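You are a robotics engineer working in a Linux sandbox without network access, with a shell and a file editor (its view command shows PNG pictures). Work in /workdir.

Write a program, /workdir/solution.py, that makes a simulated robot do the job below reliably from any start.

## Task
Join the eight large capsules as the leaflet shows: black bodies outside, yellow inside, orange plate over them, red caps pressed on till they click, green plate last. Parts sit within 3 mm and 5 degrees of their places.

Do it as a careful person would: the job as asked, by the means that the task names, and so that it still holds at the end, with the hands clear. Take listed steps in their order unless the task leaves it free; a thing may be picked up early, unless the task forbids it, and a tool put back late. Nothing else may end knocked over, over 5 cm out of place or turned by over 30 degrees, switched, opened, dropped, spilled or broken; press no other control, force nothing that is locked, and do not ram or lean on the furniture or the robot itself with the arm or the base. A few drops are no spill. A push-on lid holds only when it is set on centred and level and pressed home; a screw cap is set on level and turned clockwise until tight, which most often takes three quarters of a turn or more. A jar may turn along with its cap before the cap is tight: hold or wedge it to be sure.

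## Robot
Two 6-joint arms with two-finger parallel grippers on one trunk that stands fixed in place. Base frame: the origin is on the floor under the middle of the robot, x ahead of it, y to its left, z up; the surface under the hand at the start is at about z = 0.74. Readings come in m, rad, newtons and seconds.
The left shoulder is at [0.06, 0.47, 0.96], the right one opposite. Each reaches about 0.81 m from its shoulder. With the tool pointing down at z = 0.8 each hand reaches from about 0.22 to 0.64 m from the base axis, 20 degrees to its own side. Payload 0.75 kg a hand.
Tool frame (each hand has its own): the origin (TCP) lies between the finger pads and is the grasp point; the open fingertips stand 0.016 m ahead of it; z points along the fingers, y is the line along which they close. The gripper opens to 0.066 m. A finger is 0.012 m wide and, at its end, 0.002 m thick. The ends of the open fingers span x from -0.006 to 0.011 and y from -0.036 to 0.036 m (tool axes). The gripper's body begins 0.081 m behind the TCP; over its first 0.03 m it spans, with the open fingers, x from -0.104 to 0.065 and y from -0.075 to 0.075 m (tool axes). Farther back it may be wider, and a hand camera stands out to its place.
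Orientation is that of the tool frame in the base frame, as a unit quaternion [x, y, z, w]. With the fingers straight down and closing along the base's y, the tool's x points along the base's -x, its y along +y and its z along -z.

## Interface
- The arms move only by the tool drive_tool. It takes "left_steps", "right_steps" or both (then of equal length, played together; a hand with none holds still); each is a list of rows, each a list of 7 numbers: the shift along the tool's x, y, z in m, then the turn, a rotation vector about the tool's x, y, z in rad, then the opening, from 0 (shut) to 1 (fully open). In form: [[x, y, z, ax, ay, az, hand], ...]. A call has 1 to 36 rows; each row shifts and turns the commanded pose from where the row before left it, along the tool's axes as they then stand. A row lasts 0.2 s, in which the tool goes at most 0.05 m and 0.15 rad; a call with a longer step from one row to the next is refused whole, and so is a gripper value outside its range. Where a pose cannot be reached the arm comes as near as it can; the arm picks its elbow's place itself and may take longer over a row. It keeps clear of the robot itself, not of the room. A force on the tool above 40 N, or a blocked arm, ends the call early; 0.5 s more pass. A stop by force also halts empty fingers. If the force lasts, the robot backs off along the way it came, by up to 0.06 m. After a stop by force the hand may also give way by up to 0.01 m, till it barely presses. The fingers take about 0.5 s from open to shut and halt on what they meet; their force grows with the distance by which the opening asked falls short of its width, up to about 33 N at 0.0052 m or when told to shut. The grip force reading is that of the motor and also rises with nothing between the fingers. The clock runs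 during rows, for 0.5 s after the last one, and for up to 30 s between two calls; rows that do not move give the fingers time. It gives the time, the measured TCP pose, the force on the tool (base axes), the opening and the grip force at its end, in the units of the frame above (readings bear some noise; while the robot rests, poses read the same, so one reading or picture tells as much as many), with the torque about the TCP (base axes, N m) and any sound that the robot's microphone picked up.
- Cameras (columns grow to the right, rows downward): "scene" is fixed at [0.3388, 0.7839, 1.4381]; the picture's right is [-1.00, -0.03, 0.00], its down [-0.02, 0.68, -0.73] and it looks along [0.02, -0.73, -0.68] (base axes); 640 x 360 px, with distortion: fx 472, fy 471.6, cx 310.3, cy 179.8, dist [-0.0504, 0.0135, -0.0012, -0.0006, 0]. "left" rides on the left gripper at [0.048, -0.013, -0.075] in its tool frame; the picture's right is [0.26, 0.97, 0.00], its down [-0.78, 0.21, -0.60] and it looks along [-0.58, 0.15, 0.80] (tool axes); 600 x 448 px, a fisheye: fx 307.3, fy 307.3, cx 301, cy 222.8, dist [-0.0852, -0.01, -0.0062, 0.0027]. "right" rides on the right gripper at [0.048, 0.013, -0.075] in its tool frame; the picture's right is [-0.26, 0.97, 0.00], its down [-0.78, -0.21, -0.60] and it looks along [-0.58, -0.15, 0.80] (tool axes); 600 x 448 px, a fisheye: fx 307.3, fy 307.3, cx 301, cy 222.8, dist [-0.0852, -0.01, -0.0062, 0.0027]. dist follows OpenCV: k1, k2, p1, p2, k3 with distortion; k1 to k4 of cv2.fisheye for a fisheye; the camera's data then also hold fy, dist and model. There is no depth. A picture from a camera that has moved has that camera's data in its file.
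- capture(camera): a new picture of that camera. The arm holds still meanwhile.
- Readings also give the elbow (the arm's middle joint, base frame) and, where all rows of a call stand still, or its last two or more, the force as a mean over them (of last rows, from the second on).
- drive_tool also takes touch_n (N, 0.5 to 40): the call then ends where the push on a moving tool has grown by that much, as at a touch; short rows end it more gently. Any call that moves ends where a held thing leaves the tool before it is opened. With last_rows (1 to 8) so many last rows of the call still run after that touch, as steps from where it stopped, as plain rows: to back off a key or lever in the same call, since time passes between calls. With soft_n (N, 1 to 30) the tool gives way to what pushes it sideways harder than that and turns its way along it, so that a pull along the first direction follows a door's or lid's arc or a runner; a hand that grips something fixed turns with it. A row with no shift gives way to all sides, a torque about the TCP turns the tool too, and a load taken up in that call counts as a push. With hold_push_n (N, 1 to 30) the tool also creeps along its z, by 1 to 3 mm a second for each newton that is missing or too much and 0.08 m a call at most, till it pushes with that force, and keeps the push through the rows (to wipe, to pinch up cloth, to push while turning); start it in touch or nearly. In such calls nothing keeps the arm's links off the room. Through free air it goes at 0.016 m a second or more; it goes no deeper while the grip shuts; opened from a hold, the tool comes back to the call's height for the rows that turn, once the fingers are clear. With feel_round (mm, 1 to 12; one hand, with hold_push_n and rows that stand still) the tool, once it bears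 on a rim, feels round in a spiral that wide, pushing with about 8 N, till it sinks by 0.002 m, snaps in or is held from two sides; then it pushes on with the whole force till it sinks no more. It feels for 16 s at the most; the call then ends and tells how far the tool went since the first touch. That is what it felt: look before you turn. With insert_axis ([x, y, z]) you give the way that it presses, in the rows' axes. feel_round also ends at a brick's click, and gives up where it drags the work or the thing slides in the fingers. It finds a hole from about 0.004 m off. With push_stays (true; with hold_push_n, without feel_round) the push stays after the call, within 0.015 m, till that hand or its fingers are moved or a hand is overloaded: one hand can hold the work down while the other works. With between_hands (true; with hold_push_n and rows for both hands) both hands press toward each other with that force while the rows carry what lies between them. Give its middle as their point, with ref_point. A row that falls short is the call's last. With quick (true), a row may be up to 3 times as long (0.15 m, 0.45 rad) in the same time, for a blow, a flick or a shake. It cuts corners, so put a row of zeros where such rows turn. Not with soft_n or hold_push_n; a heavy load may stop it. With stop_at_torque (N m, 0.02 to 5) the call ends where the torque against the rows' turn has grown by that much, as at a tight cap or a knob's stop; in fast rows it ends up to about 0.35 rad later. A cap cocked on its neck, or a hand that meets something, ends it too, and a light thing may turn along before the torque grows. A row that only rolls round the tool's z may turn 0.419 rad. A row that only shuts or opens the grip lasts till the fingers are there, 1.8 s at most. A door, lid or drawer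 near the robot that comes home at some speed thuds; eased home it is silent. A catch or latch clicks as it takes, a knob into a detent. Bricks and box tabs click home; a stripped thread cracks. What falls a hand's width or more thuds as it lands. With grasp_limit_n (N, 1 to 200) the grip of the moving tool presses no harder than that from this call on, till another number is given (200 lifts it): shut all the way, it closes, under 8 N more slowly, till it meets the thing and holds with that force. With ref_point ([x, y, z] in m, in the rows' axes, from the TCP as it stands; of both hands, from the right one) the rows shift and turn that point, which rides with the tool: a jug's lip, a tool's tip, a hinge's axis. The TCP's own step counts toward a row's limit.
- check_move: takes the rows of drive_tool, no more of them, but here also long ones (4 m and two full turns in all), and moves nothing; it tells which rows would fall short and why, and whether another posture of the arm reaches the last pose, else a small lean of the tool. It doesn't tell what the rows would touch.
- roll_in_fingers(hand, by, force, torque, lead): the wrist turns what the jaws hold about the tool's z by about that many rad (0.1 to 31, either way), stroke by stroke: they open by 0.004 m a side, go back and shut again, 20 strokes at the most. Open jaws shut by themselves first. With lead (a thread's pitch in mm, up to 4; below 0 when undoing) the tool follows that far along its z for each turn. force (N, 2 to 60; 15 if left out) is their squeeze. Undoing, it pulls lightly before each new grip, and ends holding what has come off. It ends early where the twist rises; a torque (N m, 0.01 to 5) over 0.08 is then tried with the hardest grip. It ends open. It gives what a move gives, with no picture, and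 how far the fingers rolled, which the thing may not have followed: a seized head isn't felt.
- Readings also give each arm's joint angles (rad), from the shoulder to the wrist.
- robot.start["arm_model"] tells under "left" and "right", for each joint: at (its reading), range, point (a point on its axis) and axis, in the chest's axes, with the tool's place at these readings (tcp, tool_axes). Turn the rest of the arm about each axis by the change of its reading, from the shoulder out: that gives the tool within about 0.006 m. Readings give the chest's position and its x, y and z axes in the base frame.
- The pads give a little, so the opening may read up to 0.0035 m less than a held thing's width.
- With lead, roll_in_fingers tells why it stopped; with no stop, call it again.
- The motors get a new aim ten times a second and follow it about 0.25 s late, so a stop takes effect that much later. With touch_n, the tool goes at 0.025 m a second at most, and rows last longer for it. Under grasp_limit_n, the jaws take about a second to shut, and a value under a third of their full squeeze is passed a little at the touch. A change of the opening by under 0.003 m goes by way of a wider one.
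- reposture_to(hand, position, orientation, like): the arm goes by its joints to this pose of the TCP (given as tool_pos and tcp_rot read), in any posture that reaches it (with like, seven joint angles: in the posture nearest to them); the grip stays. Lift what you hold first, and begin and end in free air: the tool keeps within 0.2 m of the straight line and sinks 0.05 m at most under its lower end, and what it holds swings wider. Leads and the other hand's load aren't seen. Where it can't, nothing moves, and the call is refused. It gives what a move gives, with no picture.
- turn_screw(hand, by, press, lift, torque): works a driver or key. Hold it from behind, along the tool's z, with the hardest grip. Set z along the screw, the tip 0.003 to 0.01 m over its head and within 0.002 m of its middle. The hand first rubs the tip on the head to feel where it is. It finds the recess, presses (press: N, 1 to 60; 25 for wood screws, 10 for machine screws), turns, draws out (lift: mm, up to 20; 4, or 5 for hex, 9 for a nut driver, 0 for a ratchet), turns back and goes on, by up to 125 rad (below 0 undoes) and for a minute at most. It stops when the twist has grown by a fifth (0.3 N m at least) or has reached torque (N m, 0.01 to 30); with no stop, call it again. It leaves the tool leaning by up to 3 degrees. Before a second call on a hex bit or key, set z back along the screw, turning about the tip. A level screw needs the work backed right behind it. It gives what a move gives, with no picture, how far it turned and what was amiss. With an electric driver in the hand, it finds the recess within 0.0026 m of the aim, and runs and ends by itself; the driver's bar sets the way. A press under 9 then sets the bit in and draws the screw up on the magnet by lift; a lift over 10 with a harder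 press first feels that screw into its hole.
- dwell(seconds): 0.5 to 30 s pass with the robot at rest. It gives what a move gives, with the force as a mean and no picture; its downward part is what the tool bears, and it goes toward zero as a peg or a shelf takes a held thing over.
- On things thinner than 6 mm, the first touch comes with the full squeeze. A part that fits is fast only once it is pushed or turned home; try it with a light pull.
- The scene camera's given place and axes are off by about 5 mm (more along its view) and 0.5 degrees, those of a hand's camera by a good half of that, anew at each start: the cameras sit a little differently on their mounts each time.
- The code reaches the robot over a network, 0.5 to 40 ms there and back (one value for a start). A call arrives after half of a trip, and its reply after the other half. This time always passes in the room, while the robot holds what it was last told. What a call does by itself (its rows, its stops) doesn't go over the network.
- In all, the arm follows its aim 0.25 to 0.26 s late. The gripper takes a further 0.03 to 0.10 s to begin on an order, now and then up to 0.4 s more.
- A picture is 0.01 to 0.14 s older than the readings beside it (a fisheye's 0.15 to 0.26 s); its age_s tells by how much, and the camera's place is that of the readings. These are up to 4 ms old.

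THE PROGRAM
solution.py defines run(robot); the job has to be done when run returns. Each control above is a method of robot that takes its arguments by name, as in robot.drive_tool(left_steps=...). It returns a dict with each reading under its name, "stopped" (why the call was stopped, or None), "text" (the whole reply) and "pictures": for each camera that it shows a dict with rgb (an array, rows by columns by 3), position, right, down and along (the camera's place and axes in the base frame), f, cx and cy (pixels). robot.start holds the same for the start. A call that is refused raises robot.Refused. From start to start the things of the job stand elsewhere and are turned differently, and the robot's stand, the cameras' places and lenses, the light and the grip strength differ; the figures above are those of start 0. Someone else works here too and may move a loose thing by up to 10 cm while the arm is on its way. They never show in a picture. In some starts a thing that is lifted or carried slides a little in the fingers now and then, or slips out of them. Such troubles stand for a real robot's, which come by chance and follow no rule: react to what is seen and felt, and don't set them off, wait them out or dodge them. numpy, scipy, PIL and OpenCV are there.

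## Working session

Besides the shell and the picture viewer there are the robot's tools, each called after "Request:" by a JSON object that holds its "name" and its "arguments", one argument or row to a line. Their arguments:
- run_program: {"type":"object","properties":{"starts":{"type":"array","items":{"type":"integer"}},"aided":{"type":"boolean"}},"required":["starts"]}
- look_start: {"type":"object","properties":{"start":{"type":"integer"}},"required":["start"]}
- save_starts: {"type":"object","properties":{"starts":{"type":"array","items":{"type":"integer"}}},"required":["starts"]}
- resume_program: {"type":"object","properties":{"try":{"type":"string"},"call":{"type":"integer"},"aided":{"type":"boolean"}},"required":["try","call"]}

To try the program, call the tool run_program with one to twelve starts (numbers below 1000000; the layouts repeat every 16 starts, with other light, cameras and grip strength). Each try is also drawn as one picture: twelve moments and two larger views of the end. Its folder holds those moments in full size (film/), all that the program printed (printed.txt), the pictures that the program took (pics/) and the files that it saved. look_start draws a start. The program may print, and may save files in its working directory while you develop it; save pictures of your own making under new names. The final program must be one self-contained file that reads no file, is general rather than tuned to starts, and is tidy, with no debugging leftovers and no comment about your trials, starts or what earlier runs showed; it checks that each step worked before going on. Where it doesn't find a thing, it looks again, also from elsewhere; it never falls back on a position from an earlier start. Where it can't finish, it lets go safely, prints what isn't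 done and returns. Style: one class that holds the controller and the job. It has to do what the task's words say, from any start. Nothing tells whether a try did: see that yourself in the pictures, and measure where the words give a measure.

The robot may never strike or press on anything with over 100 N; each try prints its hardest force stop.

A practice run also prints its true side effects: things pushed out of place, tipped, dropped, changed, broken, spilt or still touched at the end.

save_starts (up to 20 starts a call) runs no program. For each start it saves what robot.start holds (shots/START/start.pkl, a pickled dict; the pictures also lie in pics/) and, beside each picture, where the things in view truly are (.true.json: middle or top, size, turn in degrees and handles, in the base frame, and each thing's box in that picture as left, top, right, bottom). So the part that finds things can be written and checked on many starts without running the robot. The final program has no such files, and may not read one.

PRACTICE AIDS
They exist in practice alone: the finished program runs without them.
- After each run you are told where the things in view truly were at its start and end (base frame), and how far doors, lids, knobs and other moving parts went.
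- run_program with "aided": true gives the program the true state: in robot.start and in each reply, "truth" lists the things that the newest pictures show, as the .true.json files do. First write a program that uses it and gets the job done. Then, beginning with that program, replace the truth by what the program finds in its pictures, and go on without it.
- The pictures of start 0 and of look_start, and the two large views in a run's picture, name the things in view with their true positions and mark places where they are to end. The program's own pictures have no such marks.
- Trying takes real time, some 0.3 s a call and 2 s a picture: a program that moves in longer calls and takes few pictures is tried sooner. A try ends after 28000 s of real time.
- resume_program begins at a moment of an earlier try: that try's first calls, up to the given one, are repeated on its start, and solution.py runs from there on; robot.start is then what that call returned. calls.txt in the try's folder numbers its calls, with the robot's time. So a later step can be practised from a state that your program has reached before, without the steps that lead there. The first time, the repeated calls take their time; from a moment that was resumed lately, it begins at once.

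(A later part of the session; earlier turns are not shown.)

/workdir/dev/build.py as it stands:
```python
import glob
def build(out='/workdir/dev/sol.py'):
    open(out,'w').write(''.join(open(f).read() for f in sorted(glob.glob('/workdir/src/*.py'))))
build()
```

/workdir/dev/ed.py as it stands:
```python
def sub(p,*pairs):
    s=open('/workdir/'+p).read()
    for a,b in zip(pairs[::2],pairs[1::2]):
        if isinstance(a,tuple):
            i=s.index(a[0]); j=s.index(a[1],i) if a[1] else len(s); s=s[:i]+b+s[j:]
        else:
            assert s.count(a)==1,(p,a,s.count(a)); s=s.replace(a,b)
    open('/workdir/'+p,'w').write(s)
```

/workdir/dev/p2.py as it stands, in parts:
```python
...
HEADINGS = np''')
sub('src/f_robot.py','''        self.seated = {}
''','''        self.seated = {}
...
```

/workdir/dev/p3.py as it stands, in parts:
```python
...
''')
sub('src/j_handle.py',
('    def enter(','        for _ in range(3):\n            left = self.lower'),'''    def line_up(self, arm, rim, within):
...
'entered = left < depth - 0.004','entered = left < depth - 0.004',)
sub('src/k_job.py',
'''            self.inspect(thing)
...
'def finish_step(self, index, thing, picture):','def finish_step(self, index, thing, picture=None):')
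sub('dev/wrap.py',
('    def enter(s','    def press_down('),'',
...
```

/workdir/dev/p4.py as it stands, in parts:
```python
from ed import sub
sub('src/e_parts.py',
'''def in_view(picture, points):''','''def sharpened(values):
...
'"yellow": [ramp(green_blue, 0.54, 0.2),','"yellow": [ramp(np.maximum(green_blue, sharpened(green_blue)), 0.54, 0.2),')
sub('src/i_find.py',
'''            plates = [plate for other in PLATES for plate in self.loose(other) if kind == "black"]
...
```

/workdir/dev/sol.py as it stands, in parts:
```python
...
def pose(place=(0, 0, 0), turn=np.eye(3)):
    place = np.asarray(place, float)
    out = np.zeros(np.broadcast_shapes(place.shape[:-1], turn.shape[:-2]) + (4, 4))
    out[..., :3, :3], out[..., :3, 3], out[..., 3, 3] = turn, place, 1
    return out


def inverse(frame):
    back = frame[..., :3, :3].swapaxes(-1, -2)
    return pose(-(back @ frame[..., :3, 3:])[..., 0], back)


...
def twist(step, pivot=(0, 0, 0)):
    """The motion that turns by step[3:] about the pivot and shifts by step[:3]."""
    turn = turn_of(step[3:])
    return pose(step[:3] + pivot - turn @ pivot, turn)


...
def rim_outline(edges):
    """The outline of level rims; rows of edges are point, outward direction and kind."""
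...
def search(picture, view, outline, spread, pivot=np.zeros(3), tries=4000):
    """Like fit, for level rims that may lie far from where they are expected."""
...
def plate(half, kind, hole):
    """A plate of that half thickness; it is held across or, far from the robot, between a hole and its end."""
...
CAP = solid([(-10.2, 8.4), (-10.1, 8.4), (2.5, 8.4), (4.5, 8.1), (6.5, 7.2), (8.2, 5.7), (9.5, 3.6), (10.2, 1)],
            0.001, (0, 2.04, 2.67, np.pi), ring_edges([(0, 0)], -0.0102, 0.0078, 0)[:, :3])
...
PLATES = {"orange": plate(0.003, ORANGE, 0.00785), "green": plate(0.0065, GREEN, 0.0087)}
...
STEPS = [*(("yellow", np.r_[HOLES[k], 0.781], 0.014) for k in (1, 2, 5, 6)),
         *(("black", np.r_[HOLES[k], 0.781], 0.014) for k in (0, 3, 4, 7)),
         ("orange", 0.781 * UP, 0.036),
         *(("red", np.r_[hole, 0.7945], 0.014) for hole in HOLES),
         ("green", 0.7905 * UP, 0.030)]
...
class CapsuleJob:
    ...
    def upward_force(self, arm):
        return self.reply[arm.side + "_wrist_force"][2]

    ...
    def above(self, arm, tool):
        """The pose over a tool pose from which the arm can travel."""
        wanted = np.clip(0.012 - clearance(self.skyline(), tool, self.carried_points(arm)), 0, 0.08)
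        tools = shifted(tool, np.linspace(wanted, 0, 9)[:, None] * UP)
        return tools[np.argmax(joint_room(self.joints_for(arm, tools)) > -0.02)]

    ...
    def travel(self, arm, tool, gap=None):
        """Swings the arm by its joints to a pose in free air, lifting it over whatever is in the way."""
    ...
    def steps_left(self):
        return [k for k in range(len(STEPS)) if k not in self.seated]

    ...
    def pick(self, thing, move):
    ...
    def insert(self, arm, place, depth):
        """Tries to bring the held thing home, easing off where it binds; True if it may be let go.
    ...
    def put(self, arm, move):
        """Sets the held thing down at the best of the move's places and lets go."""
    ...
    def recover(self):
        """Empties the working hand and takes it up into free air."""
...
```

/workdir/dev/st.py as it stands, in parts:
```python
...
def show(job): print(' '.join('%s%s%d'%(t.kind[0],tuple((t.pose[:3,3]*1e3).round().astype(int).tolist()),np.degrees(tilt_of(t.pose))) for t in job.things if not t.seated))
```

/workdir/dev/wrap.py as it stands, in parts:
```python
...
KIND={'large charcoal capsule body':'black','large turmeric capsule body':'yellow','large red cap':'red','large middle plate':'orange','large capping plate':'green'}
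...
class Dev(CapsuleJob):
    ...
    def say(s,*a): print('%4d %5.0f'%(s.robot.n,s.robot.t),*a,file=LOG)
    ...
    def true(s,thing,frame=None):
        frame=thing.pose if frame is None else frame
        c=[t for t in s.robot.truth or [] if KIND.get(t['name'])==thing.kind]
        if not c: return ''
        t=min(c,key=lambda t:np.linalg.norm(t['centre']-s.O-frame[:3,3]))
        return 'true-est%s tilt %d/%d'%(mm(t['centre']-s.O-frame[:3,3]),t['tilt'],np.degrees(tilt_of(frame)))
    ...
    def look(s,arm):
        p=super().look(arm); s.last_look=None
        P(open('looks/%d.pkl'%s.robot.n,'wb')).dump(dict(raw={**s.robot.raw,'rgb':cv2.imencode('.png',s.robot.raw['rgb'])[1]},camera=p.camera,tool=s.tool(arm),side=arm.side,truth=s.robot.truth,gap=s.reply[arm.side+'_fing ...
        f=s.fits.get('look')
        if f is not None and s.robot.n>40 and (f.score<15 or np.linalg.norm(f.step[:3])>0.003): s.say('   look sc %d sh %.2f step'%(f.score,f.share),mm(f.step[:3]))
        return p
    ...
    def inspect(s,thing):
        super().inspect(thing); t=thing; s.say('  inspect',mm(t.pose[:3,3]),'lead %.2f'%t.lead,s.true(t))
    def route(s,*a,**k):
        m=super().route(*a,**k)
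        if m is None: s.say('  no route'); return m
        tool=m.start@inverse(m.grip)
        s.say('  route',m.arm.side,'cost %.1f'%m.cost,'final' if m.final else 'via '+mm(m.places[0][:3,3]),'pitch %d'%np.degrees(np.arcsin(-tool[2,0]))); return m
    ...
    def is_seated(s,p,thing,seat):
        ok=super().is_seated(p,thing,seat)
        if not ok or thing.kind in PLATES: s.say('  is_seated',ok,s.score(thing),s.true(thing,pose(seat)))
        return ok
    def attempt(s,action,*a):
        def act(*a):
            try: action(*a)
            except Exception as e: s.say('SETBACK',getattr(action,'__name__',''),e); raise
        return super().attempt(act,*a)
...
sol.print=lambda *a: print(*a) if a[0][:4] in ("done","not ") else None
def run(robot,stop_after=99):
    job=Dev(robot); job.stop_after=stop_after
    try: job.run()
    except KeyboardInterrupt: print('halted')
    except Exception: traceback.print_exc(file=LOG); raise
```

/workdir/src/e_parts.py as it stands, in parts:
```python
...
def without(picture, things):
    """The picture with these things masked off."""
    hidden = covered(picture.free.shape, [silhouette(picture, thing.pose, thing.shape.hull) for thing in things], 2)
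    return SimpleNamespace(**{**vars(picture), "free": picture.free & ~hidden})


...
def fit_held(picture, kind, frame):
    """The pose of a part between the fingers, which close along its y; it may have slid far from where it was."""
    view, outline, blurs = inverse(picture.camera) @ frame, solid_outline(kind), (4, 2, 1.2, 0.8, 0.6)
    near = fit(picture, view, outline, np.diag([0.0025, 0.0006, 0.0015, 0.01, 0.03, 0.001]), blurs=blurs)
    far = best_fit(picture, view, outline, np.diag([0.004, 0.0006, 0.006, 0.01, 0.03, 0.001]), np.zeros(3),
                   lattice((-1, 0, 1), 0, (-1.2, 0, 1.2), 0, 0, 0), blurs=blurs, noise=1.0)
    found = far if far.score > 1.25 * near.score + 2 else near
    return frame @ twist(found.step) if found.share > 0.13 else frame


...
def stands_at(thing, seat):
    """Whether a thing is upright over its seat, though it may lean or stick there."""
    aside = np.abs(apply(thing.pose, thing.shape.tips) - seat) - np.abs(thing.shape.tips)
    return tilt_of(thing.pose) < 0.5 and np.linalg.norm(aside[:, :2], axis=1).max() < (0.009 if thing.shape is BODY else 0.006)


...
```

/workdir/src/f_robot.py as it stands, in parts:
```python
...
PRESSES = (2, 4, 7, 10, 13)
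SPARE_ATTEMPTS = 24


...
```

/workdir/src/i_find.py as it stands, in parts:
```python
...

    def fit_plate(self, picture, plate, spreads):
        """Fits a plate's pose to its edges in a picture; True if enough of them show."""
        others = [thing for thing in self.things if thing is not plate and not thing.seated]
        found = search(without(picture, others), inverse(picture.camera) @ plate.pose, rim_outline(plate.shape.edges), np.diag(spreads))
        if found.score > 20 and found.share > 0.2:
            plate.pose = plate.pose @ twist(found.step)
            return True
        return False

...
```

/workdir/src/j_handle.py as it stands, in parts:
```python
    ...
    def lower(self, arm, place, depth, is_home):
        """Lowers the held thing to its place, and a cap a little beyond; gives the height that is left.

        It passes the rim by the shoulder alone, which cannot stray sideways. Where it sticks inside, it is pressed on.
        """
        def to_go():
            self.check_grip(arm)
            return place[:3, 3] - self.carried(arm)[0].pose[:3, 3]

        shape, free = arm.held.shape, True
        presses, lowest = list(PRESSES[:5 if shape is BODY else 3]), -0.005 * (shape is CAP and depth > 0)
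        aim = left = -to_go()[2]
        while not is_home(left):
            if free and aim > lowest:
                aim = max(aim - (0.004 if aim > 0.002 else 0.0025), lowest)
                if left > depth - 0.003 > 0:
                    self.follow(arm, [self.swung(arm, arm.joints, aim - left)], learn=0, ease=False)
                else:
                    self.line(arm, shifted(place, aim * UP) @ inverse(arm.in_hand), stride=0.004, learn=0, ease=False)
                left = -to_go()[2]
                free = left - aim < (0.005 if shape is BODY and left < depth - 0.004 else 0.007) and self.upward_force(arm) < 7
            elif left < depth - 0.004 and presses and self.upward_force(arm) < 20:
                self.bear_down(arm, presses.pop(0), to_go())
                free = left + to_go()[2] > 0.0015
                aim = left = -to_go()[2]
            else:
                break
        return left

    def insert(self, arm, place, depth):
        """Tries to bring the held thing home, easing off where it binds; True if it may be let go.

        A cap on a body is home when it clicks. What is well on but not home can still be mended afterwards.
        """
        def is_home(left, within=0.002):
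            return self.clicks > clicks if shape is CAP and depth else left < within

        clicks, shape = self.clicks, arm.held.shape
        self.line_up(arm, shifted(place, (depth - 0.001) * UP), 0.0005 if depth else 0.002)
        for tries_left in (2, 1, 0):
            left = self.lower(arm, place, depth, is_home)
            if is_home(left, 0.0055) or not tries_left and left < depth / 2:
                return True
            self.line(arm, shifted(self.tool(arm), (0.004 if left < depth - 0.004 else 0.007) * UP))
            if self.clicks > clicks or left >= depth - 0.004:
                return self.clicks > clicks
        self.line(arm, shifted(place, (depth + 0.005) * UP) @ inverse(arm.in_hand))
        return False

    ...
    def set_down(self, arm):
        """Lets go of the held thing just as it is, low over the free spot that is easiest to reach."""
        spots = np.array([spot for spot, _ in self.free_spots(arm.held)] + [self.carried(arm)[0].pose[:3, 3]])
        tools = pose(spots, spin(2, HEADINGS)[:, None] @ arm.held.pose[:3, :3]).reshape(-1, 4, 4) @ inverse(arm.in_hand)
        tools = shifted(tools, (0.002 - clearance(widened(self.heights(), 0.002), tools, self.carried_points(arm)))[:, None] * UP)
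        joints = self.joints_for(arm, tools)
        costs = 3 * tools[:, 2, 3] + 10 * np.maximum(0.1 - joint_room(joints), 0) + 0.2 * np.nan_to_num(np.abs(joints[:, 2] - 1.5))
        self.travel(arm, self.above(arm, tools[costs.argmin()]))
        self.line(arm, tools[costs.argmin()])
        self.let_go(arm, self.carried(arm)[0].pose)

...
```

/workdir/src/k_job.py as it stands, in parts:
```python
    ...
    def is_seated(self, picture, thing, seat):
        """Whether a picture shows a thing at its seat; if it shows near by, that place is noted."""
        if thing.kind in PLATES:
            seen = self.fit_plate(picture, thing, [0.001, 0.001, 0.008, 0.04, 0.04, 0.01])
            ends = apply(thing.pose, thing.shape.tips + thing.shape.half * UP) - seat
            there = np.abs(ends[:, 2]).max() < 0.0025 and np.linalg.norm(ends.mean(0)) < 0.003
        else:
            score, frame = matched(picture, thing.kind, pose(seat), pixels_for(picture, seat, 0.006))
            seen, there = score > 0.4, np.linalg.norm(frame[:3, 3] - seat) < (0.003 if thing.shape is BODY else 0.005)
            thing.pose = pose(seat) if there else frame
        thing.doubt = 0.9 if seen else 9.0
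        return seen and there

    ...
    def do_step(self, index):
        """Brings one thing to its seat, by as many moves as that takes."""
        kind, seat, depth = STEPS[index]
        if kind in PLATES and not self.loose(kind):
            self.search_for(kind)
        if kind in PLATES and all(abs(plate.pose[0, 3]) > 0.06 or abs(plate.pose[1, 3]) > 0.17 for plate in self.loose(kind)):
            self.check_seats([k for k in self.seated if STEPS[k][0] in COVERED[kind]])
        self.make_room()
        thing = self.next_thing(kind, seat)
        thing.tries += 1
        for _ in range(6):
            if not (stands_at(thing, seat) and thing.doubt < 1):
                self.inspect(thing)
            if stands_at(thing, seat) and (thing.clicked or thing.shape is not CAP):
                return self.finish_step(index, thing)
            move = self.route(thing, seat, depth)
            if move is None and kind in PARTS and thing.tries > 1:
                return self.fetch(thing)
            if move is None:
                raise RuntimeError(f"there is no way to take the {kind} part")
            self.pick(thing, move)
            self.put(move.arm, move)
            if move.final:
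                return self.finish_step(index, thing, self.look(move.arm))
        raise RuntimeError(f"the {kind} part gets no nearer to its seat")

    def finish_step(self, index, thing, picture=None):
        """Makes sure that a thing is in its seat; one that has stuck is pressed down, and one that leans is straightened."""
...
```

```bash
cd /workdir/dev; cat > /tmp/e1.py <<'EOF'
from ed import sub
sub('src/i_find.py','''    def fit_plate(self, picture, plate, spreads):
        """Fits a plate's pose to its edges in a picture; True if enough of them show."""
        others = [thing for thing in self.things if thing is not plate and not thing.seated]
        found = search(without(picture, others), inverse(picture.camera) @ plate.pose, rim_outline(plate.shape.edges), np.diag(spreads))
        if found.score > 20 and found.share > 0.2:
            plate.pose = plate.pose @ twist(found.step)
            return True
''','''    def fit_plate(self, picture, plate, spreads, *guesses):
        """Fits a plate's pose to its edges in a picture, from the known pose and further guesses; True if enough of them show."""
        bare = without(picture, [thing for thing in self.things if thing is not plate and not thing.seated])
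        found, guess = max(((search(bare, inverse(picture.camera) @ guess, rim_outline(plate.shape.edges), np.diag(spreads)), guess)
                            for guess in (plate.pose, *guesses)), key=lambda pair: pair[0].score)
        if found.score > 20 and found.share > 0.2:
            plate.pose = guess @ twist(found.step)
            return True
''')
sub('src/k_job.py','[0.001, 0.001, 0.008, 0.04, 0.04, 0.01])','[0.001, 0.001, 0.008, 0.04, 0.04, 0.01], pose(seat))',
'''            if stands_at(thing, seat) and (thing.clicked or thing.shape is not CAP):
                return self.finish_step(index, thing)
''','''            if stands_at(thing, seat) and (thing.clicked if thing.shape is CAP else thing.pose[2, 3] < seat[2] + 0.004):
                return self.finish_step(index, thing)
''')
sub('src/j_handle.py','''        self.travel(arm, self.above(arm, tools[costs.argmin()]))
''','''        costs[len(spots) - 1::len(spots)] += 1
        self.travel(arm, self.above(arm, tools[costs.argmin()]))
''',
'''            elif left < depth - 0.004 and presses and self.upward_force(arm) < 20:''','''            elif left < depth - 0.004 and presses and self.upward_force(arm) < 20 and not is_home(left, 0.0045):''',
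'''        A cap on a body is home when it clicks. What is well on but not home can still be mended afterwards.
''','''        A cap on a body is home when it clicks. What is well on but not home can still be mended afterwards.
        The green plate is left to slide down its pins, for in the hand it cannot centre itself on the caps.
''',
'''            return self.clicks > clicks if shape is CAP and depth else left < within

        clicks, shape = self.clicks, arm.held.shape
''','''            return self.clicks > clicks if shape is CAP and depth else left < max(within, slide)

        clicks, shape, slide = self.clicks, arm.held.shape, SLIDE * (arm.held.kind == "green" and depth > 0)
''')
sub('src/f_robot.py','SPARE_ATTEMPTS = 24\n','# How far above its seat the green plate is safely on its pins.\nSLIDE = 0.023\nSPARE_ATTEMPTS = 24\n')
sub('src/e_parts.py','np.diag([0.0025, 0.0006, 0.0015, 0.01, 0.03, 0.001])','np.diag([0.0025, 0.0006, 0.0009, 0.01, 0.03, 0.001])')
EOF
python /tmp/e1.py 2>&1 || PYTHONPATH=. python /tmp/e1.py; cd /workdir; python dev/build.py; cat solution.py; grep -h "hold gap" runs/033*/dev.log | grep "gap 1[0-9]" | head -20
```

```text
Traceback (most recent call last):
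  File "/tmp/e1.py", line 1, in <module>
    from ed import sub
ModuleNotFoundError: No module named 'ed'
import sys; sys.path.insert(0,'/workdir/dev'); import wrap
def run(robot): wrap.run(robot)
  51   108   hold gap 12.8 sc 13 sh 0.29 chg (1.7,-0.4,-2.3) [-0.1 -0.1 -0. ] true-est(0.7,0.2,-2.2) tilt 0/0
  53   114   hold gap 12.8 sc 13 sh 0.28 chg (-0.1,0.1,0.0) [0. 0. 0.] true-est(-0.4,0.1,-2.8) tilt 1/0
  55   116   hold gap 12.8 sc 12 sh 0.26 chg (0.0,0.0,-0.0) [ 0. -0.  0.] true-est(-1.1,-0.2,-2.8) tilt 0/0
  85   158   hold gap 13.0 sc 15 sh 0.32 chg (0.7,-0.4,-1.9) [-0.1 -0.1 -0. ] true-est(0.4,0.5,-1.9) tilt 1/0
  87   163   hold gap 13.0 sc 10 sh 0.22 chg (-0.2,-0.0,0.1) [-0.  0. -0.] true-est(-0.8,-0.2,-1.7) tilt 1/0
  89   165   hold gap 13.0 sc 11 sh 0.23 chg (-0.1,0.1,0.1) [0. 0. 0.] true-est(-1.3,0.1,-1.7) tilt 1/0
 117   206   hold gap 13.1 sc 11 sh 0.23 chg (1.4,-0.5,-2.2) [-0.1 -0.  -0.1] true-est(-0.1,0.0,-2.6) tilt 1/0
 119   212   hold gap 13.1 sc 10 sh 0.22 chg (-1.6,0.4,2.5) [ 0.1 -0.   0. ] true-est(-0.0,-0.7,0.8) tilt 0/0
 121   214   hold gap 13.1 sc 19 sh 0.40 chg (-0.0,0.1,-0.1) [ 0. -0.  0.] true-est(-0.3,0.1,0.2) tilt 1/0
 153   261   hold gap 13.0 sc 12 sh 0.26 chg (1.4,-0.3,-3.2) [-0.1 -0.  -0. ] true-est(-0.3,0.7,-2.7) tilt 0/0
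 156   274   hold gap 13.0 sc 11 sh 0.23 chg (-1.5,0.2,3.0) [ 0. -0.  0.] true-est(0.7,0.5,0.2) tilt 1/0
 158   276   hold gap 13.0 sc 12 sh 0.25 chg (-0.1,0.0,-0.0) [0. 0. 0.] true-est(0.5,0.9,-0.8) tilt 1/0
 186   311   hold gap 13.0 sc 24 sh 0.51 chg (-0.1,-0.1,-0.4) [-0.   0.1 -0. ] true-est(-0.8,-0.5,-0.3) tilt 1/0
 189   322   hold gap 13.0 sc 20 sh 0.42 chg (-0.1,-0.0,0.1) [-0.  0. -0.] true-est(0.2,0.1,-0.1) tilt 1/0
 191   323   hold gap 13.0 sc 12 sh 0.26 chg (-0.0,0.0,0.1) [ 0. -0.  0.] true-est(0.3,-0.0,-0.6) tilt 1/1
 215   352   hold gap 12.8 sc 25 sh 0.53 chg (0.1,-0.1,-0.2) [-0.  0. -0.] true-est(0.3,-0.0,-0.1) tilt 0/0
 217   354   hold gap 12.8 sc 15 sh 0.32 chg (-1.0,0.2,2.0) [ 0.  -0.1  0. ] true-est(-0.6,-0.3,1.7) tilt 0/0
 219   356   hold gap 12.8 sc 15 sh 0.32 chg (0.1,-0.0,0.0) [-0. -0. -0.] true-est(-0.4,0.6,1.8) tilt 1/0
 245   388   hold gap 12.7 sc 23 sh 0.48 chg (0.9,-0.1,-0.0) [-0.  -0.2 -0. ] true-est(0.0,0.0,0.4) tilt 0/0
 249   406   hold gap 12.7 sc 21 sh 0.44 chg (0.1,-0.0,0.0) [-0. -0. -0.] true-est(-0.6,0.1,0.0) tilt 1/0
```

```bash
cd /workdir/dev; cat > /tmp/e2.py <<'EOF'
from ed import sub
sub('src/k_job.py','''            if stands_at(thing, seat) and (thing.clicked if thing.shape is CAP else thing.pose[2, 3] < seat[2] + 0.004):
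''','''            stuck = not thing.clicked if thing.shape is CAP else kind in PLATES and thing.pose[2, 3] > seat[2] + 0.004
            if stands_at(thing, seat) and not stuck:
''')
sub('dev/wrap.py','''def run(robot,stop_after=99):
    job=Dev(robot); job.stop_after=stop_after
    try: job.run()
''','''def drops(job):
    kind,seat,depth=STEPS[17]
    if job.steps_left() not in ([],[17]): return
    th=[t for t in job.things if t.kind=='green'][0]
    for n,slide in enumerate((0.023,0.018,0.026,0.023,0.018,0.026)):
        sol.SLIDE=slide
        def trial():
            job.seated.pop(17,None); th.seated=False
            job.inspect(th); m=job.route(th,seat,depth); job.pick(th,m); job.put(m.arm,m); p=job.look(m.arm); ok=job.is_seated(p,th,seat)
            caps=[round(t['centre'][2],3) for t in job.robot.truth if KIND.get(t['name'])=='red']
            job.say('DROP',slide,ok,job.true(th,pose(seat)),caps)
        if not job.attempt(trial): job.recover()
    for arm in job.arms: job.attempt(job.park,arm)
def run(robot,stop_after=99,extra=None):
    job=Dev(robot); job.stop_after=stop_after
    try: job.run(); extra and extra(job)
''')
EOF
PYTHONPATH=. python /tmp/e2.py; cd /workdir; python dev/build.py; printf "import sys; sys.path.insert(0,'/workdir/dev'); import wrap\ndef run(robot): wrap.run(robot,extra=wrap.drops)\n" > solution.py; python -c "
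import sys; sys.path.insert(0,'dev'); import wrap"
```

```text
(no output)
```

Request:
{"name": "run_program", "arguments": {
  "starts": [49,50,51,52,53,55,56,58,59,60,61,62],
  "aided": true
}}

```text
start 49: the program crashed; ended at 491 s after 303 calls; force stops 0; side effects: jc middle is still touched; picture: runs/034_start49/film.png
truly, at the start (base frame, m): large charcoal capsule body middle [0.596, 0.068, 0.769], turned -8.0 degrees; large turmeric capsule body middle [0.585, 0.435, 0.757], turned 60.0 degrees; large turmeric capsule body middle [0.351, 0.29, 0.769], turned 10.0 degrees; large charcoal capsule body middle [0.599, 0.164, 0.769], turned 12.0 degrees; large charcoal capsule body middle [0.546, 0.288, 0.769], turned -51.0 degrees; large turmeric capsule body middle [0.311, 0.346, 0.757], turned -76.0 degrees; large turmeric capsule body middle [0.356, 0.248, 0.769], turned -113.0 degrees; large charcoal capsule body middle [0.613, 0.254, 0.769], turned -103.0 degrees; large middle plate middle [0.395, 0.11, 0.767], turned -90.0 degrees; large capping plate middle [0.578, -0.214, 0.756], turned -179.0 degrees; large red cap middle [0.312, -0.119, 0.75], turned -145.0 degrees; large red cap middle [0.39, -0.055, 0.762], turned 61.0 degrees; large red cap middle [0.597, -0.108, 0.762], turned 79.0 degrees; large red cap middle [0.451, 0.041, 0.762], turned 157.0 degrees; large red cap middle [0.556, -0.062, 0.762], turned 7.0 degrees; large red cap middle [0.33, 0.088, 0.762], turned 160.0 degrees
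truly, at the end (base frame, m): large charcoal capsule body middle [0.534, 0.056, 0.781], turned -60.0 degrees; large turmeric capsule body middle [0.506, 0.128, 0.781], turned 165.0 degrees; large turmeric capsule body middle [0.533, 0.128, 0.781], turned 161.0 degrees; large charcoal capsule body middle [0.534, 0.164, 0.781], turned -3.0 degrees; large charcoal capsule body middle [0.506, 0.164, 0.781], turned 83.0 degrees; large turmeric capsule body middle [0.506, 0.092, 0.781], turned 104.0 degrees; large turmeric capsule body middle [0.534, 0.091, 0.781], turned 45.0 degrees; large charcoal capsule body middle [0.507, 0.056, 0.781], turned -55.0 degrees; large middle plate middle [0.394, 0.11, 0.803], turned -90.0 degrees; large capping plate middle [0.578, -0.214, 0.756], turned -179.0 degrees; large red cap middle [0.312, -0.119, 0.75], turned -145.0 degrees; large red cap middle [0.39, -0.055, 0.762], turned 61.0 degrees; large red cap middle [0.597, -0.108, 0.762], turned 79.0 degrees; large red cap middle [0.451, 0.041, 0.762], turned 157.0 degrees; large red cap middle [0.556, -0.062, 0.762], turned 7.0 degrees; large red cap middle [0.33, 0.088, 0.762], turned 160.0 degrees
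Traceback (most recent call last):
  File "solution.py", line 2, in run
    def run(robot): wrap.run(robot,extra=wrap.drops)
                    ~~~~~~~~^^^^^^^^^^^^^^^^^^^^^^^^
  File "/workdir/dev/wrap.py", line 138, in run
    try: job.run(); extra and extra(job)
         ~~~~~~~^^
  File "/workdir/dev/sol.py", line 1720, in run
    if self.steps_left() and not self.attempt(self.do_step, self.steps_left()[0]):
                                 ~~~~~~~~~~~~^^^^^^^^^^^^^^^^^^^^^^^^^^^^^^^^^^^^
  File "/workdir/dev/wrap.py", line 103, in attempt
    return super().attempt(act,*a)
           ~~~~~~~~~~~~~~~^^^^^^^^
  File "/workdir/dev/sol.py", line 1711, in attempt
    action(*arguments)
    ~~~~~~^^^^^^^^^^^^
  File "/workdir/dev/wrap.py", line 101, in act
    try: action(*a)
         ~~~~~~^^^^
  File "/workdir/dev/wrap.py", line 65, in do_step
    s.say('STEP',i,STEPS[i][0]); super().do_step(i)
                                 ~~~~~~~~~~~~~~~^^^
  File "/workdir/dev/sol.py", line 1676, in do_step
    self.put(move.arm, move)
    ~~~~~~~~^^^^^^^^^^^^^^^^
  File "/workdir/dev/sol.py", line 1508, in put
    self.measure_hold(arm)
    ~~~~~~~~~~~~~~~~~^^^^^
  File "/workdir/dev/wrap.py", line 84, in measure_hold
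    s.say('  hold gap %.1f sc %d sh %.2f'%(s.reply[arm.side+'_finger_gap']*1e3,f.score,f.share),'chg',mm(d[:3]),np.degrees(d[3:]),s.true(th))
                                                                               ^^^^^^^
AttributeError: 'NoneType' object has no attribute 'score'

start 50: the program crashed; ended at 555 s after 312 calls; force stops 0; side effects: jc middle is still touched; picture: runs/034_start50/film.png
truly, at the start (base frame, m): large charcoal capsule body middle [0.601, -0.073, 0.769], turned 148.0 degrees; large turmeric capsule body middle [0.339, 0.172, 0.769], turned -14.0 degrees; large turmeric capsule body middle [0.555, 0.094, 0.769], turned 157.0 degrees; large charcoal capsule body middle [0.312, -0.186, 0.757], turned -72.0 degrees; large charcoal capsule body middle [0.542, 0.257, 0.769], turned -80.0 degrees; large turmeric capsule body middle [0.555, -0.19, 0.769], turned 78.0 degrees; large turmeric capsule body middle [0.314, -0.137, 0.757], turned 2.0 degrees; large charcoal capsule body middle [0.614, 0.183, 0.769], turned 32.0 degrees; large middle plate middle [0.395, -0.04, 0.767], turned -90.0 degrees; large capping plate middle [0.61, -0.253, 0.77], turned -90.0 degrees; large red cap middle [0.309, -0.055, 0.75], turned -10.0 degrees; large red cap middle [0.397, -0.208, 0.762], turned -25.0 degrees; large red cap middle [0.473, -0.318, 0.762], turned -147.0 degrees; large red cap middle [0.463, -0.221, 0.762], turned 82.0 degrees; large red cap middle [0.339, 0.062, 0.762], turned -78.0 degrees; large red cap middle [0.295, -0.017, 0.75], turned 85.0 degrees
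truly, at the end (base frame, m): large charcoal capsule body middle [0.533, -0.094, 0.781], turned -167.0 degrees; large turmeric capsule body middle [0.507, -0.023, 0.781], turned -178.0 degrees; large turmeric capsule body middle [0.534, -0.023, 0.781], turned -172.0 degrees; large charcoal capsule body middle [0.506, -0.093, 0.781], turned 69.0 degrees; large charcoal capsule body middle [0.506, 0.015, 0.781], turned -179.0 degrees; large turmeric capsule body middle [0.534, -0.058, 0.781], turned 97.0 degrees; large turmeric capsule body middle [0.506, -0.058, 0.781], turned 151.0 degrees; large charcoal capsule body middle [0.535, 0.013, 0.781], turned 14.0 degrees; large middle plate middle [0.395, -0.039, 0.802], turned -90.0 degrees; large capping plate middle [0.61, -0.253, 0.77], turned -90.0 degrees; large red cap middle [0.309, -0.055, 0.75], turned -10.0 degrees; large red cap middle [0.397, -0.208, 0.762], turned -25.0 degrees; large red cap middle [0.473, -0.318, 0.762], turned -147.0 degrees; large red cap middle [0.463, -0.221, 0.762], turned 82.0 degrees; large red cap middle [0.339, 0.062, 0.762], turned -78.0 degrees; large red cap middle [0.295, -0.017, 0.75], turned 85.0 degrees
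Traceback (most recent call last):
  File "solution.py", line 2, in run
    def run(robot): wrap.run(robot,extra=wrap.drops)
                    ~~~~~~~~^^^^^^^^^^^^^^^^^^^^^^^^
  File "/workdir/dev/wrap.py", line 138, in run
    try: job.run(); extra and extra(job)
         ~~~~~~~^^
  File "/workdir/dev/sol.py", line 1720, in run
    if self.steps_left() and not self.attempt(self.do_step, self.steps_left()[0]):
                                 ~~~~~~~~~~~~^^^^^^^^^^^^^^^^^^^^^^^^^^^^^^^^^^^^
  File "/workdir/dev/wrap.py", line 103, in attempt
    return super().attempt(act,*a)
           ~~~~~~~~~~~~~~~^^^^^^^^
  File "/workdir/dev/sol.py", line 1711, in attempt
    action(*arguments)
    ~~~~~~^^^^^^^^^^^^
  File "/workdir/dev/wrap.py", line 101, in act
    try: action(*a)
         ~~~~~~^^^^
  File "/workdir/dev/wrap.py", line 65, in do_step
    s.say('STEP',i,STEPS[i][0]); super().do_step(i)
                                 ~~~~~~~~~~~~~~~^^^
  File "/workdir/dev/sol.py", line 1676, in do_step
    self.put(move.arm, move)
    ~~~~~~~~^^^^^^^^^^^^^^^^
  File "/workdir/dev/sol.py", line 1508, in put
    self.measure_hold(arm)
    ~~~~~~~~~~~~~~~~~^^^^^
  File "/workdir/dev/wrap.py", line 84, in measure_hold
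    s.say('  hold gap %.1f sc %d sh %.2f'%(s.reply[arm.side+'_finger_gap']*1e3,f.score,f.share),'chg',mm(d[:3]),np.degrees(d[3:]),s.true(th))
                                                                               ^^^^^^^
AttributeError: 'NoneType' object has no attribute 'score'

start 51: the program crashed; ended at 571 s after 325 calls; force stops 0; side effects: jc middle is still touched; picture: runs/034_start51/film.png
truly, at the start (base frame, m): large charcoal capsule body middle [0.515, 0.214, 0.769], turned -45.0 degrees; large turmeric capsule body middle [0.567, 0.076, 0.769], turned 161.0 degrees; large turmeric capsule body middle [0.607, -0.031, 0.757], turned 9.0 degrees; large charcoal capsule body middle [0.55, 0.221, 0.769], turned 56.0 degrees; large charcoal capsule body middle [0.28, 0.074, 0.769], turned -102.0 degrees; large turmeric capsule body middle [0.572, 0.018, 0.769], turned 146.0 degrees; large turmeric capsule body middle [0.316, 0.296, 0.769], turned 111.0 degrees; large charcoal capsule body middle [0.279, 0.12, 0.769], turned -129.0 degrees; large middle plate middle [0.345, 0.01, 0.767], turned -90.0 degrees; large capping plate middle [0.493, -0.326, 0.756], turned 84.0 degrees; large red cap middle [0.639, -0.107, 0.749], turned -155.0 degrees; large red cap middle [0.247, -0.036, 0.75], turned -133.0 degrees; large red cap middle [0.312, -0.144, 0.762], turned 127.0 degrees; large red cap middle [0.394, -0.142, 0.762], turned -140.0 degrees; large red cap middle [0.539, -0.025, 0.762], turned -83.0 degrees; large red cap middle [0.398, -0.097, 0.762], turned -168.0 degrees
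truly, at the end (base frame, m): large charcoal capsule body middle [0.483, 0.064, 0.781], turned -105.0 degrees; large turmeric capsule body middle [0.485, 0.028, 0.781], turned 124.0 degrees; large turmeric capsule body middle [0.456, -0.008, 0.781], turned -59.0 degrees; large charcoal capsule body middle [0.456, 0.064, 0.781], turned 176.0 degrees; large charcoal capsule body middle [0.484, -0.045, 0.781], turned 63.0 degrees; large turmeric capsule body middle [0.484, -0.008, 0.781], turned -146.0 degrees; large turmeric capsule body middle [0.456, 0.028, 0.781], turned -61.0 degrees; large charcoal capsule body middle [0.456, -0.045, 0.781], turned 89.0 degrees; large middle plate middle [0.345, 0.01, 0.801], turned -90.0 degrees; large capping plate middle [0.493, -0.326, 0.756], turned 84.0 degrees; large red cap middle [0.639, -0.107, 0.749], turned -155.0 degrees; large red cap middle [0.247, -0.036, 0.75], turned -133.0 degrees; large red cap middle [0.312, -0.144, 0.762], turned 126.0 degrees; large red cap middle [0.394, -0.142, 0.762], turned -140.0 degrees; large red cap middle [0.419, -0.185, 0.762], turned 118.0 degrees; large red cap middle [0.398, -0.097, 0.762], turned -168.0 degrees
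Traceback (most recent call last):
  File "solution.py", line 2, in run
    def run(robot): wrap.run(robot,extra=wrap.drops)
                    ~~~~~~~~^^^^^^^^^^^^^^^^^^^^^^^^
  File "/workdir/dev/wrap.py", line 138, in run
    try: job.run(); extra and extra(job)
         ~~~~~~~^^
  File "/workdir/dev/sol.py", line 1720, in run
    if self.steps_left() and not self.attempt(self.do_step, self.steps_left()[0]):
                                 ~~~~~~~~~~~~^^^^^^^^^^^^^^^^^^^^^^^^^^^^^^^^^^^^
  File "/workdir/dev/wrap.py", line 103, in attempt
    return super().attempt(act,*a)
           ~~~~~~~~~~~~~~~^^^^^^^^
  File "/workdir/dev/sol.py", line 1711, in attempt
    action(*arguments)
    ~~~~~~^^^^^^^^^^^^
  File "/workdir/dev/wrap.py", line 101, in act
    try: action(*a)
         ~~~~~~^^^^
  File "/workdir/dev/wrap.py", line 65, in do_step
    s.say('STEP',i,STEPS[i][0]); super().do_step(i)
                                 ~~~~~~~~~~~~~~~^^^
  File "/workdir/dev/sol.py", line 1676, in do_step
    self.put(move.arm, move)
    ~~~~~~~~^^^^^^^^^^^^^^^^
  File "/workdir/dev/sol.py", line 1508, in put
    self.measure_hold(arm)
    ~~~~~~~~~~~~~~~~~^^^^^
  File "/workdir/dev/wrap.py", line 84, in measure_hold
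    s.say('  hold gap %.1f sc %d sh %.2f'%(s.reply[arm.side+'_finger_gap']*1e3,f.score,f.share),'chg',mm(d[:3]),np.degrees(d[3:]),s.true(th))
                                                                               ^^^^^^^
AttributeError: 'NoneType' object has no attribute 'score'

start 52: the program crashed; ended at 597 s after 338 calls; force stops 0; side effects: jc middle is still touched; picture: runs/034_start52/film.png
truly, at the start (base frame, m): large charcoal capsule body middle [0.346, 0.161, 0.769], turned -79.0 degrees; large turmeric capsule body middle [0.36, 0.125, 0.769], turned 170.0 degrees; large turmeric capsule body middle [0.655, -0.077, 0.757], turned -61.0 degrees; large charcoal capsule body middle [0.327, 0.052, 0.769], turned 27.0 degrees; large charcoal capsule body middle [0.329, -0.025, 0.769], turned 157.0 degrees; large turmeric capsule body middle [0.607, 0.228, 0.769], turned -31.0 degrees; large turmeric capsule body middle [0.445, -0.023, 0.769], turned -93.0 degrees; large charcoal capsule body middle [0.547, 0.165, 0.769], turned -9.0 degrees; large middle plate middle [0.395, -0.04, 0.767], turned -90.0 degrees; large capping plate middle [0.61, -0.253, 0.77], turned -90.0 degrees; large red cap middle [0.367, -0.35, 0.762], turned -170.0 degrees; large red cap middle [0.617, -0.029, 0.762], turned 89.0 degrees; large red cap middle [0.41, -0.375, 0.75], turned 55.0 degrees; large red cap middle [0.424, -0.292, 0.762], turned -104.0 degrees; large red cap middle [0.519, -0.348, 0.762], turned -115.0 degrees; large red cap middle [0.541, -0.262, 0.762], turned 25.0 degrees
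truly, at the end (base frame, m): large charcoal capsule body middle [0.507, 0.013, 0.781], turned 145.0 degrees; large turmeric capsule body middle [0.506, -0.058, 0.781], turned 87.0 degrees; large turmeric capsule body middle [0.534, -0.022, 0.781], turned -106.0 degrees; large charcoal capsule body middle [0.507, -0.093, 0.781], turned -62.0 degrees; large charcoal capsule body middle [0.535, -0.093, 0.781], turned 60.0 degrees; large turmeric capsule body middle [0.506, -0.022, 0.781], turned -68.0 degrees; large turmeric capsule body middle [0.534, -0.058, 0.781], turned -109.0 degrees; large charcoal capsule body middle [0.535, 0.013, 0.781], turned -122.0 degrees; large middle plate middle [0.392, -0.04, 0.801], turned -89.0 degrees; large capping plate middle [0.61, -0.253, 0.77], turned -90.0 degrees; large red cap middle [0.367, -0.35, 0.762], turned -170.0 degrees; large red cap middle [0.469, -0.236, 0.762], turned -126.0 degrees; large red cap middle [0.41, -0.375, 0.75], turned 55.0 degrees; large red cap middle [0.424, -0.292, 0.762], turned -104.0 degrees; large red cap middle [0.519, -0.348, 0.762], turned -115.0 degrees; large red cap middle [0.541, -0.262, 0.762], turned 25.0 degrees
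Traceback (most recent call last):
  File "solution.py", line 2, in run
    def run(robot): wrap.run(robot,extra=wrap.drops)
                    ~~~~~~~~^^^^^^^^^^^^^^^^^^^^^^^^
  File "/workdir/dev/wrap.py", line 138, in run
    try: job.run(); extra and extra(job)
         ~~~~~~~^^
  File "/workdir/dev/sol.py", line 1720, in run
    if self.steps_left() and not self.attempt(self.do_step, self.steps_left()[0]):
                                 ~~~~~~~~~~~~^^^^^^^^^^^^^^^^^^^^^^^^^^^^^^^^^^^^
  File "/workdir/dev/wrap.py", line 103, in attempt
    return super().attempt(act,*a)
           ~~~~~~~~~~~~~~~^^^^^^^^
  File "/workdir/dev/sol.py", line 1711, in attempt
    action(*arguments)
    ~~~~~~^^^^^^^^^^^^
  File "/workdir/dev/wrap.py", line 101, in act
    try: action(*a)
         ~~~~~~^^^^
  File "/workdir/dev/wrap.py", line 65, in do_step
    s.say('STEP',i,STEPS[i][0]); super().do_step(i)
                                 ~~~~~~~~~~~~~~~^^^
  File "/workdir/dev/sol.py", line 1676, in do_step
    self.put(move.arm, move)
    ~~~~~~~~^^^^^^^^^^^^^^^^
  File "/workdir/dev/sol.py", line 1508, in put
    self.measure_hold(arm)
    ~~~~~~~~~~~~~~~~~^^^^^
  File "/workdir/dev/wrap.py", line 84, in measure_hold
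    s.say('  hold gap %.1f sc %d sh %.2f'%(s.reply[arm.side+'_finger_gap']*1e3,f.score,f.share),'chg',mm(d[:3]),np.degrees(d[3:]),s.true(th))
                                                                               ^^^^^^^
AttributeError: 'NoneType' object has no attribute 'score'

start 53: the program crashed; ended at 520 s after 313 calls; force stops 0; side effects: jc middle is still touched; picture: runs/034_start53/film.png
truly, at the start (base frame, m): large charcoal capsule body middle [0.401, 0.443, 0.757], turned -132.0 degrees; large turmeric capsule body middle [0.409, 0.288, 0.769], turned 17.0 degrees; large turmeric capsule body middle [0.404, 0.409, 0.769], turned 78.0 degrees; large charcoal capsule body middle [0.601, 0.454, 0.757], turned 16.0 degrees; large charcoal capsule body middle [0.363, 0.255, 0.757], turned -157.0 degrees; large turmeric capsule body middle [0.462, 0.486, 0.757], turned 88.0 degrees; large turmeric capsule body middle [0.646, 0.262, 0.769], turned -17.0 degrees; large charcoal capsule body middle [0.686, 0.193, 0.769], turned 173.0 degrees; large middle plate middle [0.445, 0.11, 0.767], turned -90.0 degrees; large capping plate middle [0.66, -0.103, 0.77], turned -90.0 degrees; large red cap middle [0.438, -0.262, 0.749], turned 50.0 degrees; large red cap middle [0.694, 0.163, 0.762], turned -170.0 degrees; large red cap middle [0.421, -0.146, 0.762], turned -135.0 degrees; large red cap middle [0.609, -0.231, 0.75], turned 164.0 degrees; large red cap middle [0.494, 0.243, 0.762], turned 158.0 degrees; large red cap middle [0.516, -0.055, 0.762], turned -90.0 degrees
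truly, at the end (base frame, m): large turmeric capsule body middle [0.584, 0.127, 0.781], turned -141.0 degrees; large turmeric capsule body middle [0.556, 0.092, 0.781], turned -95.0 degrees; large charcoal capsule body middle [0.556, 0.056, 0.781], turned -82.0 degrees; large turmeric capsule body middle [0.557, 0.127, 0.781], turned -99.0 degrees; large turmeric capsule body middle [0.584, 0.092, 0.781], turned -32.0 degrees; large charcoal capsule body middle [0.584, 0.056, 0.781], turned 152.0 degrees; large middle plate middle [0.445, 0.109, 0.802], turned -90.0 degrees; large capping plate middle [0.66, -0.103, 0.77], turned -90.0 degrees; large red cap middle [0.438, -0.262, 0.749], turned 50.0 degrees; large red cap middle [0.694, 0.163, 0.762], turned -170.0 degrees; large red cap middle [0.421, -0.146, 0.762], turned -135.0 degrees; large red cap middle [0.494, 0.243, 0.762], turned 158.0 degrees; large red cap middle [0.516, -0.055, 0.762], turned -90.0 degrees; large red cap middle [0.391, -0.061, 0.762], turned -178.0 degrees; pale work board middle [0.535, 0.11, 0.753], turned -90.0 degrees; large body plate middle [0.57, 0.11, 0.783], turned -90.0 degrees
Traceback (most recent call last):
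  File "solution.py", line 2, in run
    def run(robot): wrap.run(robot,extra=wrap.drops)
                    ~~~~~~~~^^^^^^^^^^^^^^^^^^^^^^^^
  File "/workdir/dev/wrap.py", line 138, in run
    try: job.run(); extra and extra(job)
         ~~~~~~~^^
  File "/workdir/dev/sol.py", line 1720, in run
    if self.steps_left() and not self.attempt(self.do_step, self.steps_left()[0]):
                                 ~~~~~~~~~~~~^^^^^^^^^^^^^^^^^^^^^^^^^^^^^^^^^^^^
  File "/workdir/dev/wrap.py", line 103, in attempt
    return super().attempt(act,*a)
           ~~~~~~~~~~~~~~~^^^^^^^^
  File "/workdir/dev/sol.py", line 1711, in attempt
    action(*arguments)
    ~~~~~~^^^^^^^^^^^^
  File "/workdir/dev/wrap.py", line 101, in act
    try: action(*a)
         ~~~~~~^^^^
  File "/workdir/dev/wrap.py", line 65, in do_step
    s.say('STEP',i,STEPS[i][0]); super().do_step(i)
                                 ~~~~~~~~~~~~~~~^^^
  File "/workdir/dev/sol.py", line 1676, in do_step
    self.put(move.arm, move)
    ~~~~~~~~^^^^^^^^^^^^^^^^
  File "/workdir/dev/sol.py", line 1508, in put
    self.measure_hold(arm)
    ~~~~~~~~~~~~~~~~~^^^^^
  File "/workdir/dev/wrap.py", line 84, in measure_hold
    s.say('  hold gap %.1f sc %d sh %.2f'%(s.reply[arm.side+'_finger_gap']*1e3,f.score,f.share),'chg',mm(d[:3]),np.degrees(d[3:]),s.true(th))
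                                                                               ^^^^^^^
AttributeError: 'NoneType' object has no attribute 'score'

start 55: the program crashed; ended at 638 s after 372 calls; force stops 0; side effects: jc middle is still touched; picture: runs/034_start55/film.png
truly, at the start (base frame, m): large charcoal capsule body middle [0.5, 0.199, 0.769], turned -128.0 degrees; large turmeric capsule body middle [0.288, -0.066, 0.769], turned 27.0 degrees; large turmeric capsule body middle [0.545, -0.199, 0.769], turned -67.0 degrees; large charcoal capsule body middle [0.416, 0.169, 0.769], turned 141.0 degrees; large charcoal capsule body middle [0.392, 0.265, 0.757], turned -32.0 degrees; large turmeric capsule body middle [0.31, 0.079, 0.769], turned 175.0 degrees; large turmeric capsule body middle [0.387, -0.215, 0.769], turned -77.0 degrees; large charcoal capsule body middle [0.576, 0.095, 0.769], turned -140.0 degrees; large middle plate middle [0.345, -0.09, 0.767], turned -90.0 degrees; large capping plate middle [0.548, -0.466, 0.746], turned -12.0 degrees; large red cap middle [0.551, -0.076, 0.762], turned -113.0 degrees; large red cap middle [0.522, -0.362, 0.762], turned -45.0 degrees; large red cap middle [0.538, -0.315, 0.762], turned -36.0 degrees; large red cap middle [0.262, -0.184, 0.75], turned -97.0 degrees; large red cap middle [0.499, -0.234, 0.762], turned 9.0 degrees; large red cap middle [0.34, -0.428, 0.75], turned -22.0 degrees
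truly, at the end (base frame, m): large charcoal capsule body middle [0.456, -0.144, 0.781], turned 156.0 degrees; large turmeric capsule body middle [0.456, -0.109, 0.781], turned 94.0 degrees; large turmeric capsule body middle [0.485, -0.108, 0.781], turned -55.0 degrees; large charcoal capsule body middle [0.485, -0.036, 0.781], turned -101.0 degrees; large charcoal capsule body middle [0.456, -0.036, 0.781], turned 171.0 degrees; large turmeric capsule body middle [0.457, -0.072, 0.781], turned 62.0 degrees; large turmeric capsule body middle [0.485, -0.071, 0.781], turned 65.0 degrees; large charcoal capsule body middle [0.484, -0.144, 0.781], turned -13.0 degrees; large middle plate middle [0.347, -0.089, 0.799], turned -90.0 degrees; large capping plate middle [0.548, -0.466, 0.746], turned -12.0 degrees; large red cap middle [0.551, -0.076, 0.762], turned -113.0 degrees; large red cap middle [0.522, -0.362, 0.762], turned -45.0 degrees; large red cap middle [0.538, -0.315, 0.762], turned -36.0 degrees; large red cap middle [0.262, -0.184, 0.75], turned -97.0 degrees; large red cap middle [0.499, -0.234, 0.762], turned 9.0 degrees; large red cap middle [0.34, -0.428, 0.75], turned -22.0 degrees
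Traceback (most recent call last):
  File "solution.py", line 2, in run
    def run(robot): wrap.run(robot,extra=wrap.drops)
                    ~~~~~~~~^^^^^^^^^^^^^^^^^^^^^^^^
  File "/workdir/dev/wrap.py", line 138, in run
    try: job.run(); extra and extra(job)
         ~~~~~~~^^
  File "/workdir/dev/sol.py", line 1720, in run
    if self.steps_left() and not self.attempt(self.do_step, self.steps_left()[0]):
                                 ~~~~~~~~~~~~^^^^^^^^^^^^^^^^^^^^^^^^^^^^^^^^^^^^
  File "/workdir/dev/wrap.py", line 103, in attempt
    return super().attempt(act,*a)
           ~~~~~~~~~~~~~~~^^^^^^^^
  File "/workdir/dev/sol.py", line 1711, in attempt
    action(*arguments)
    ~~~~~~^^^^^^^^^^^^
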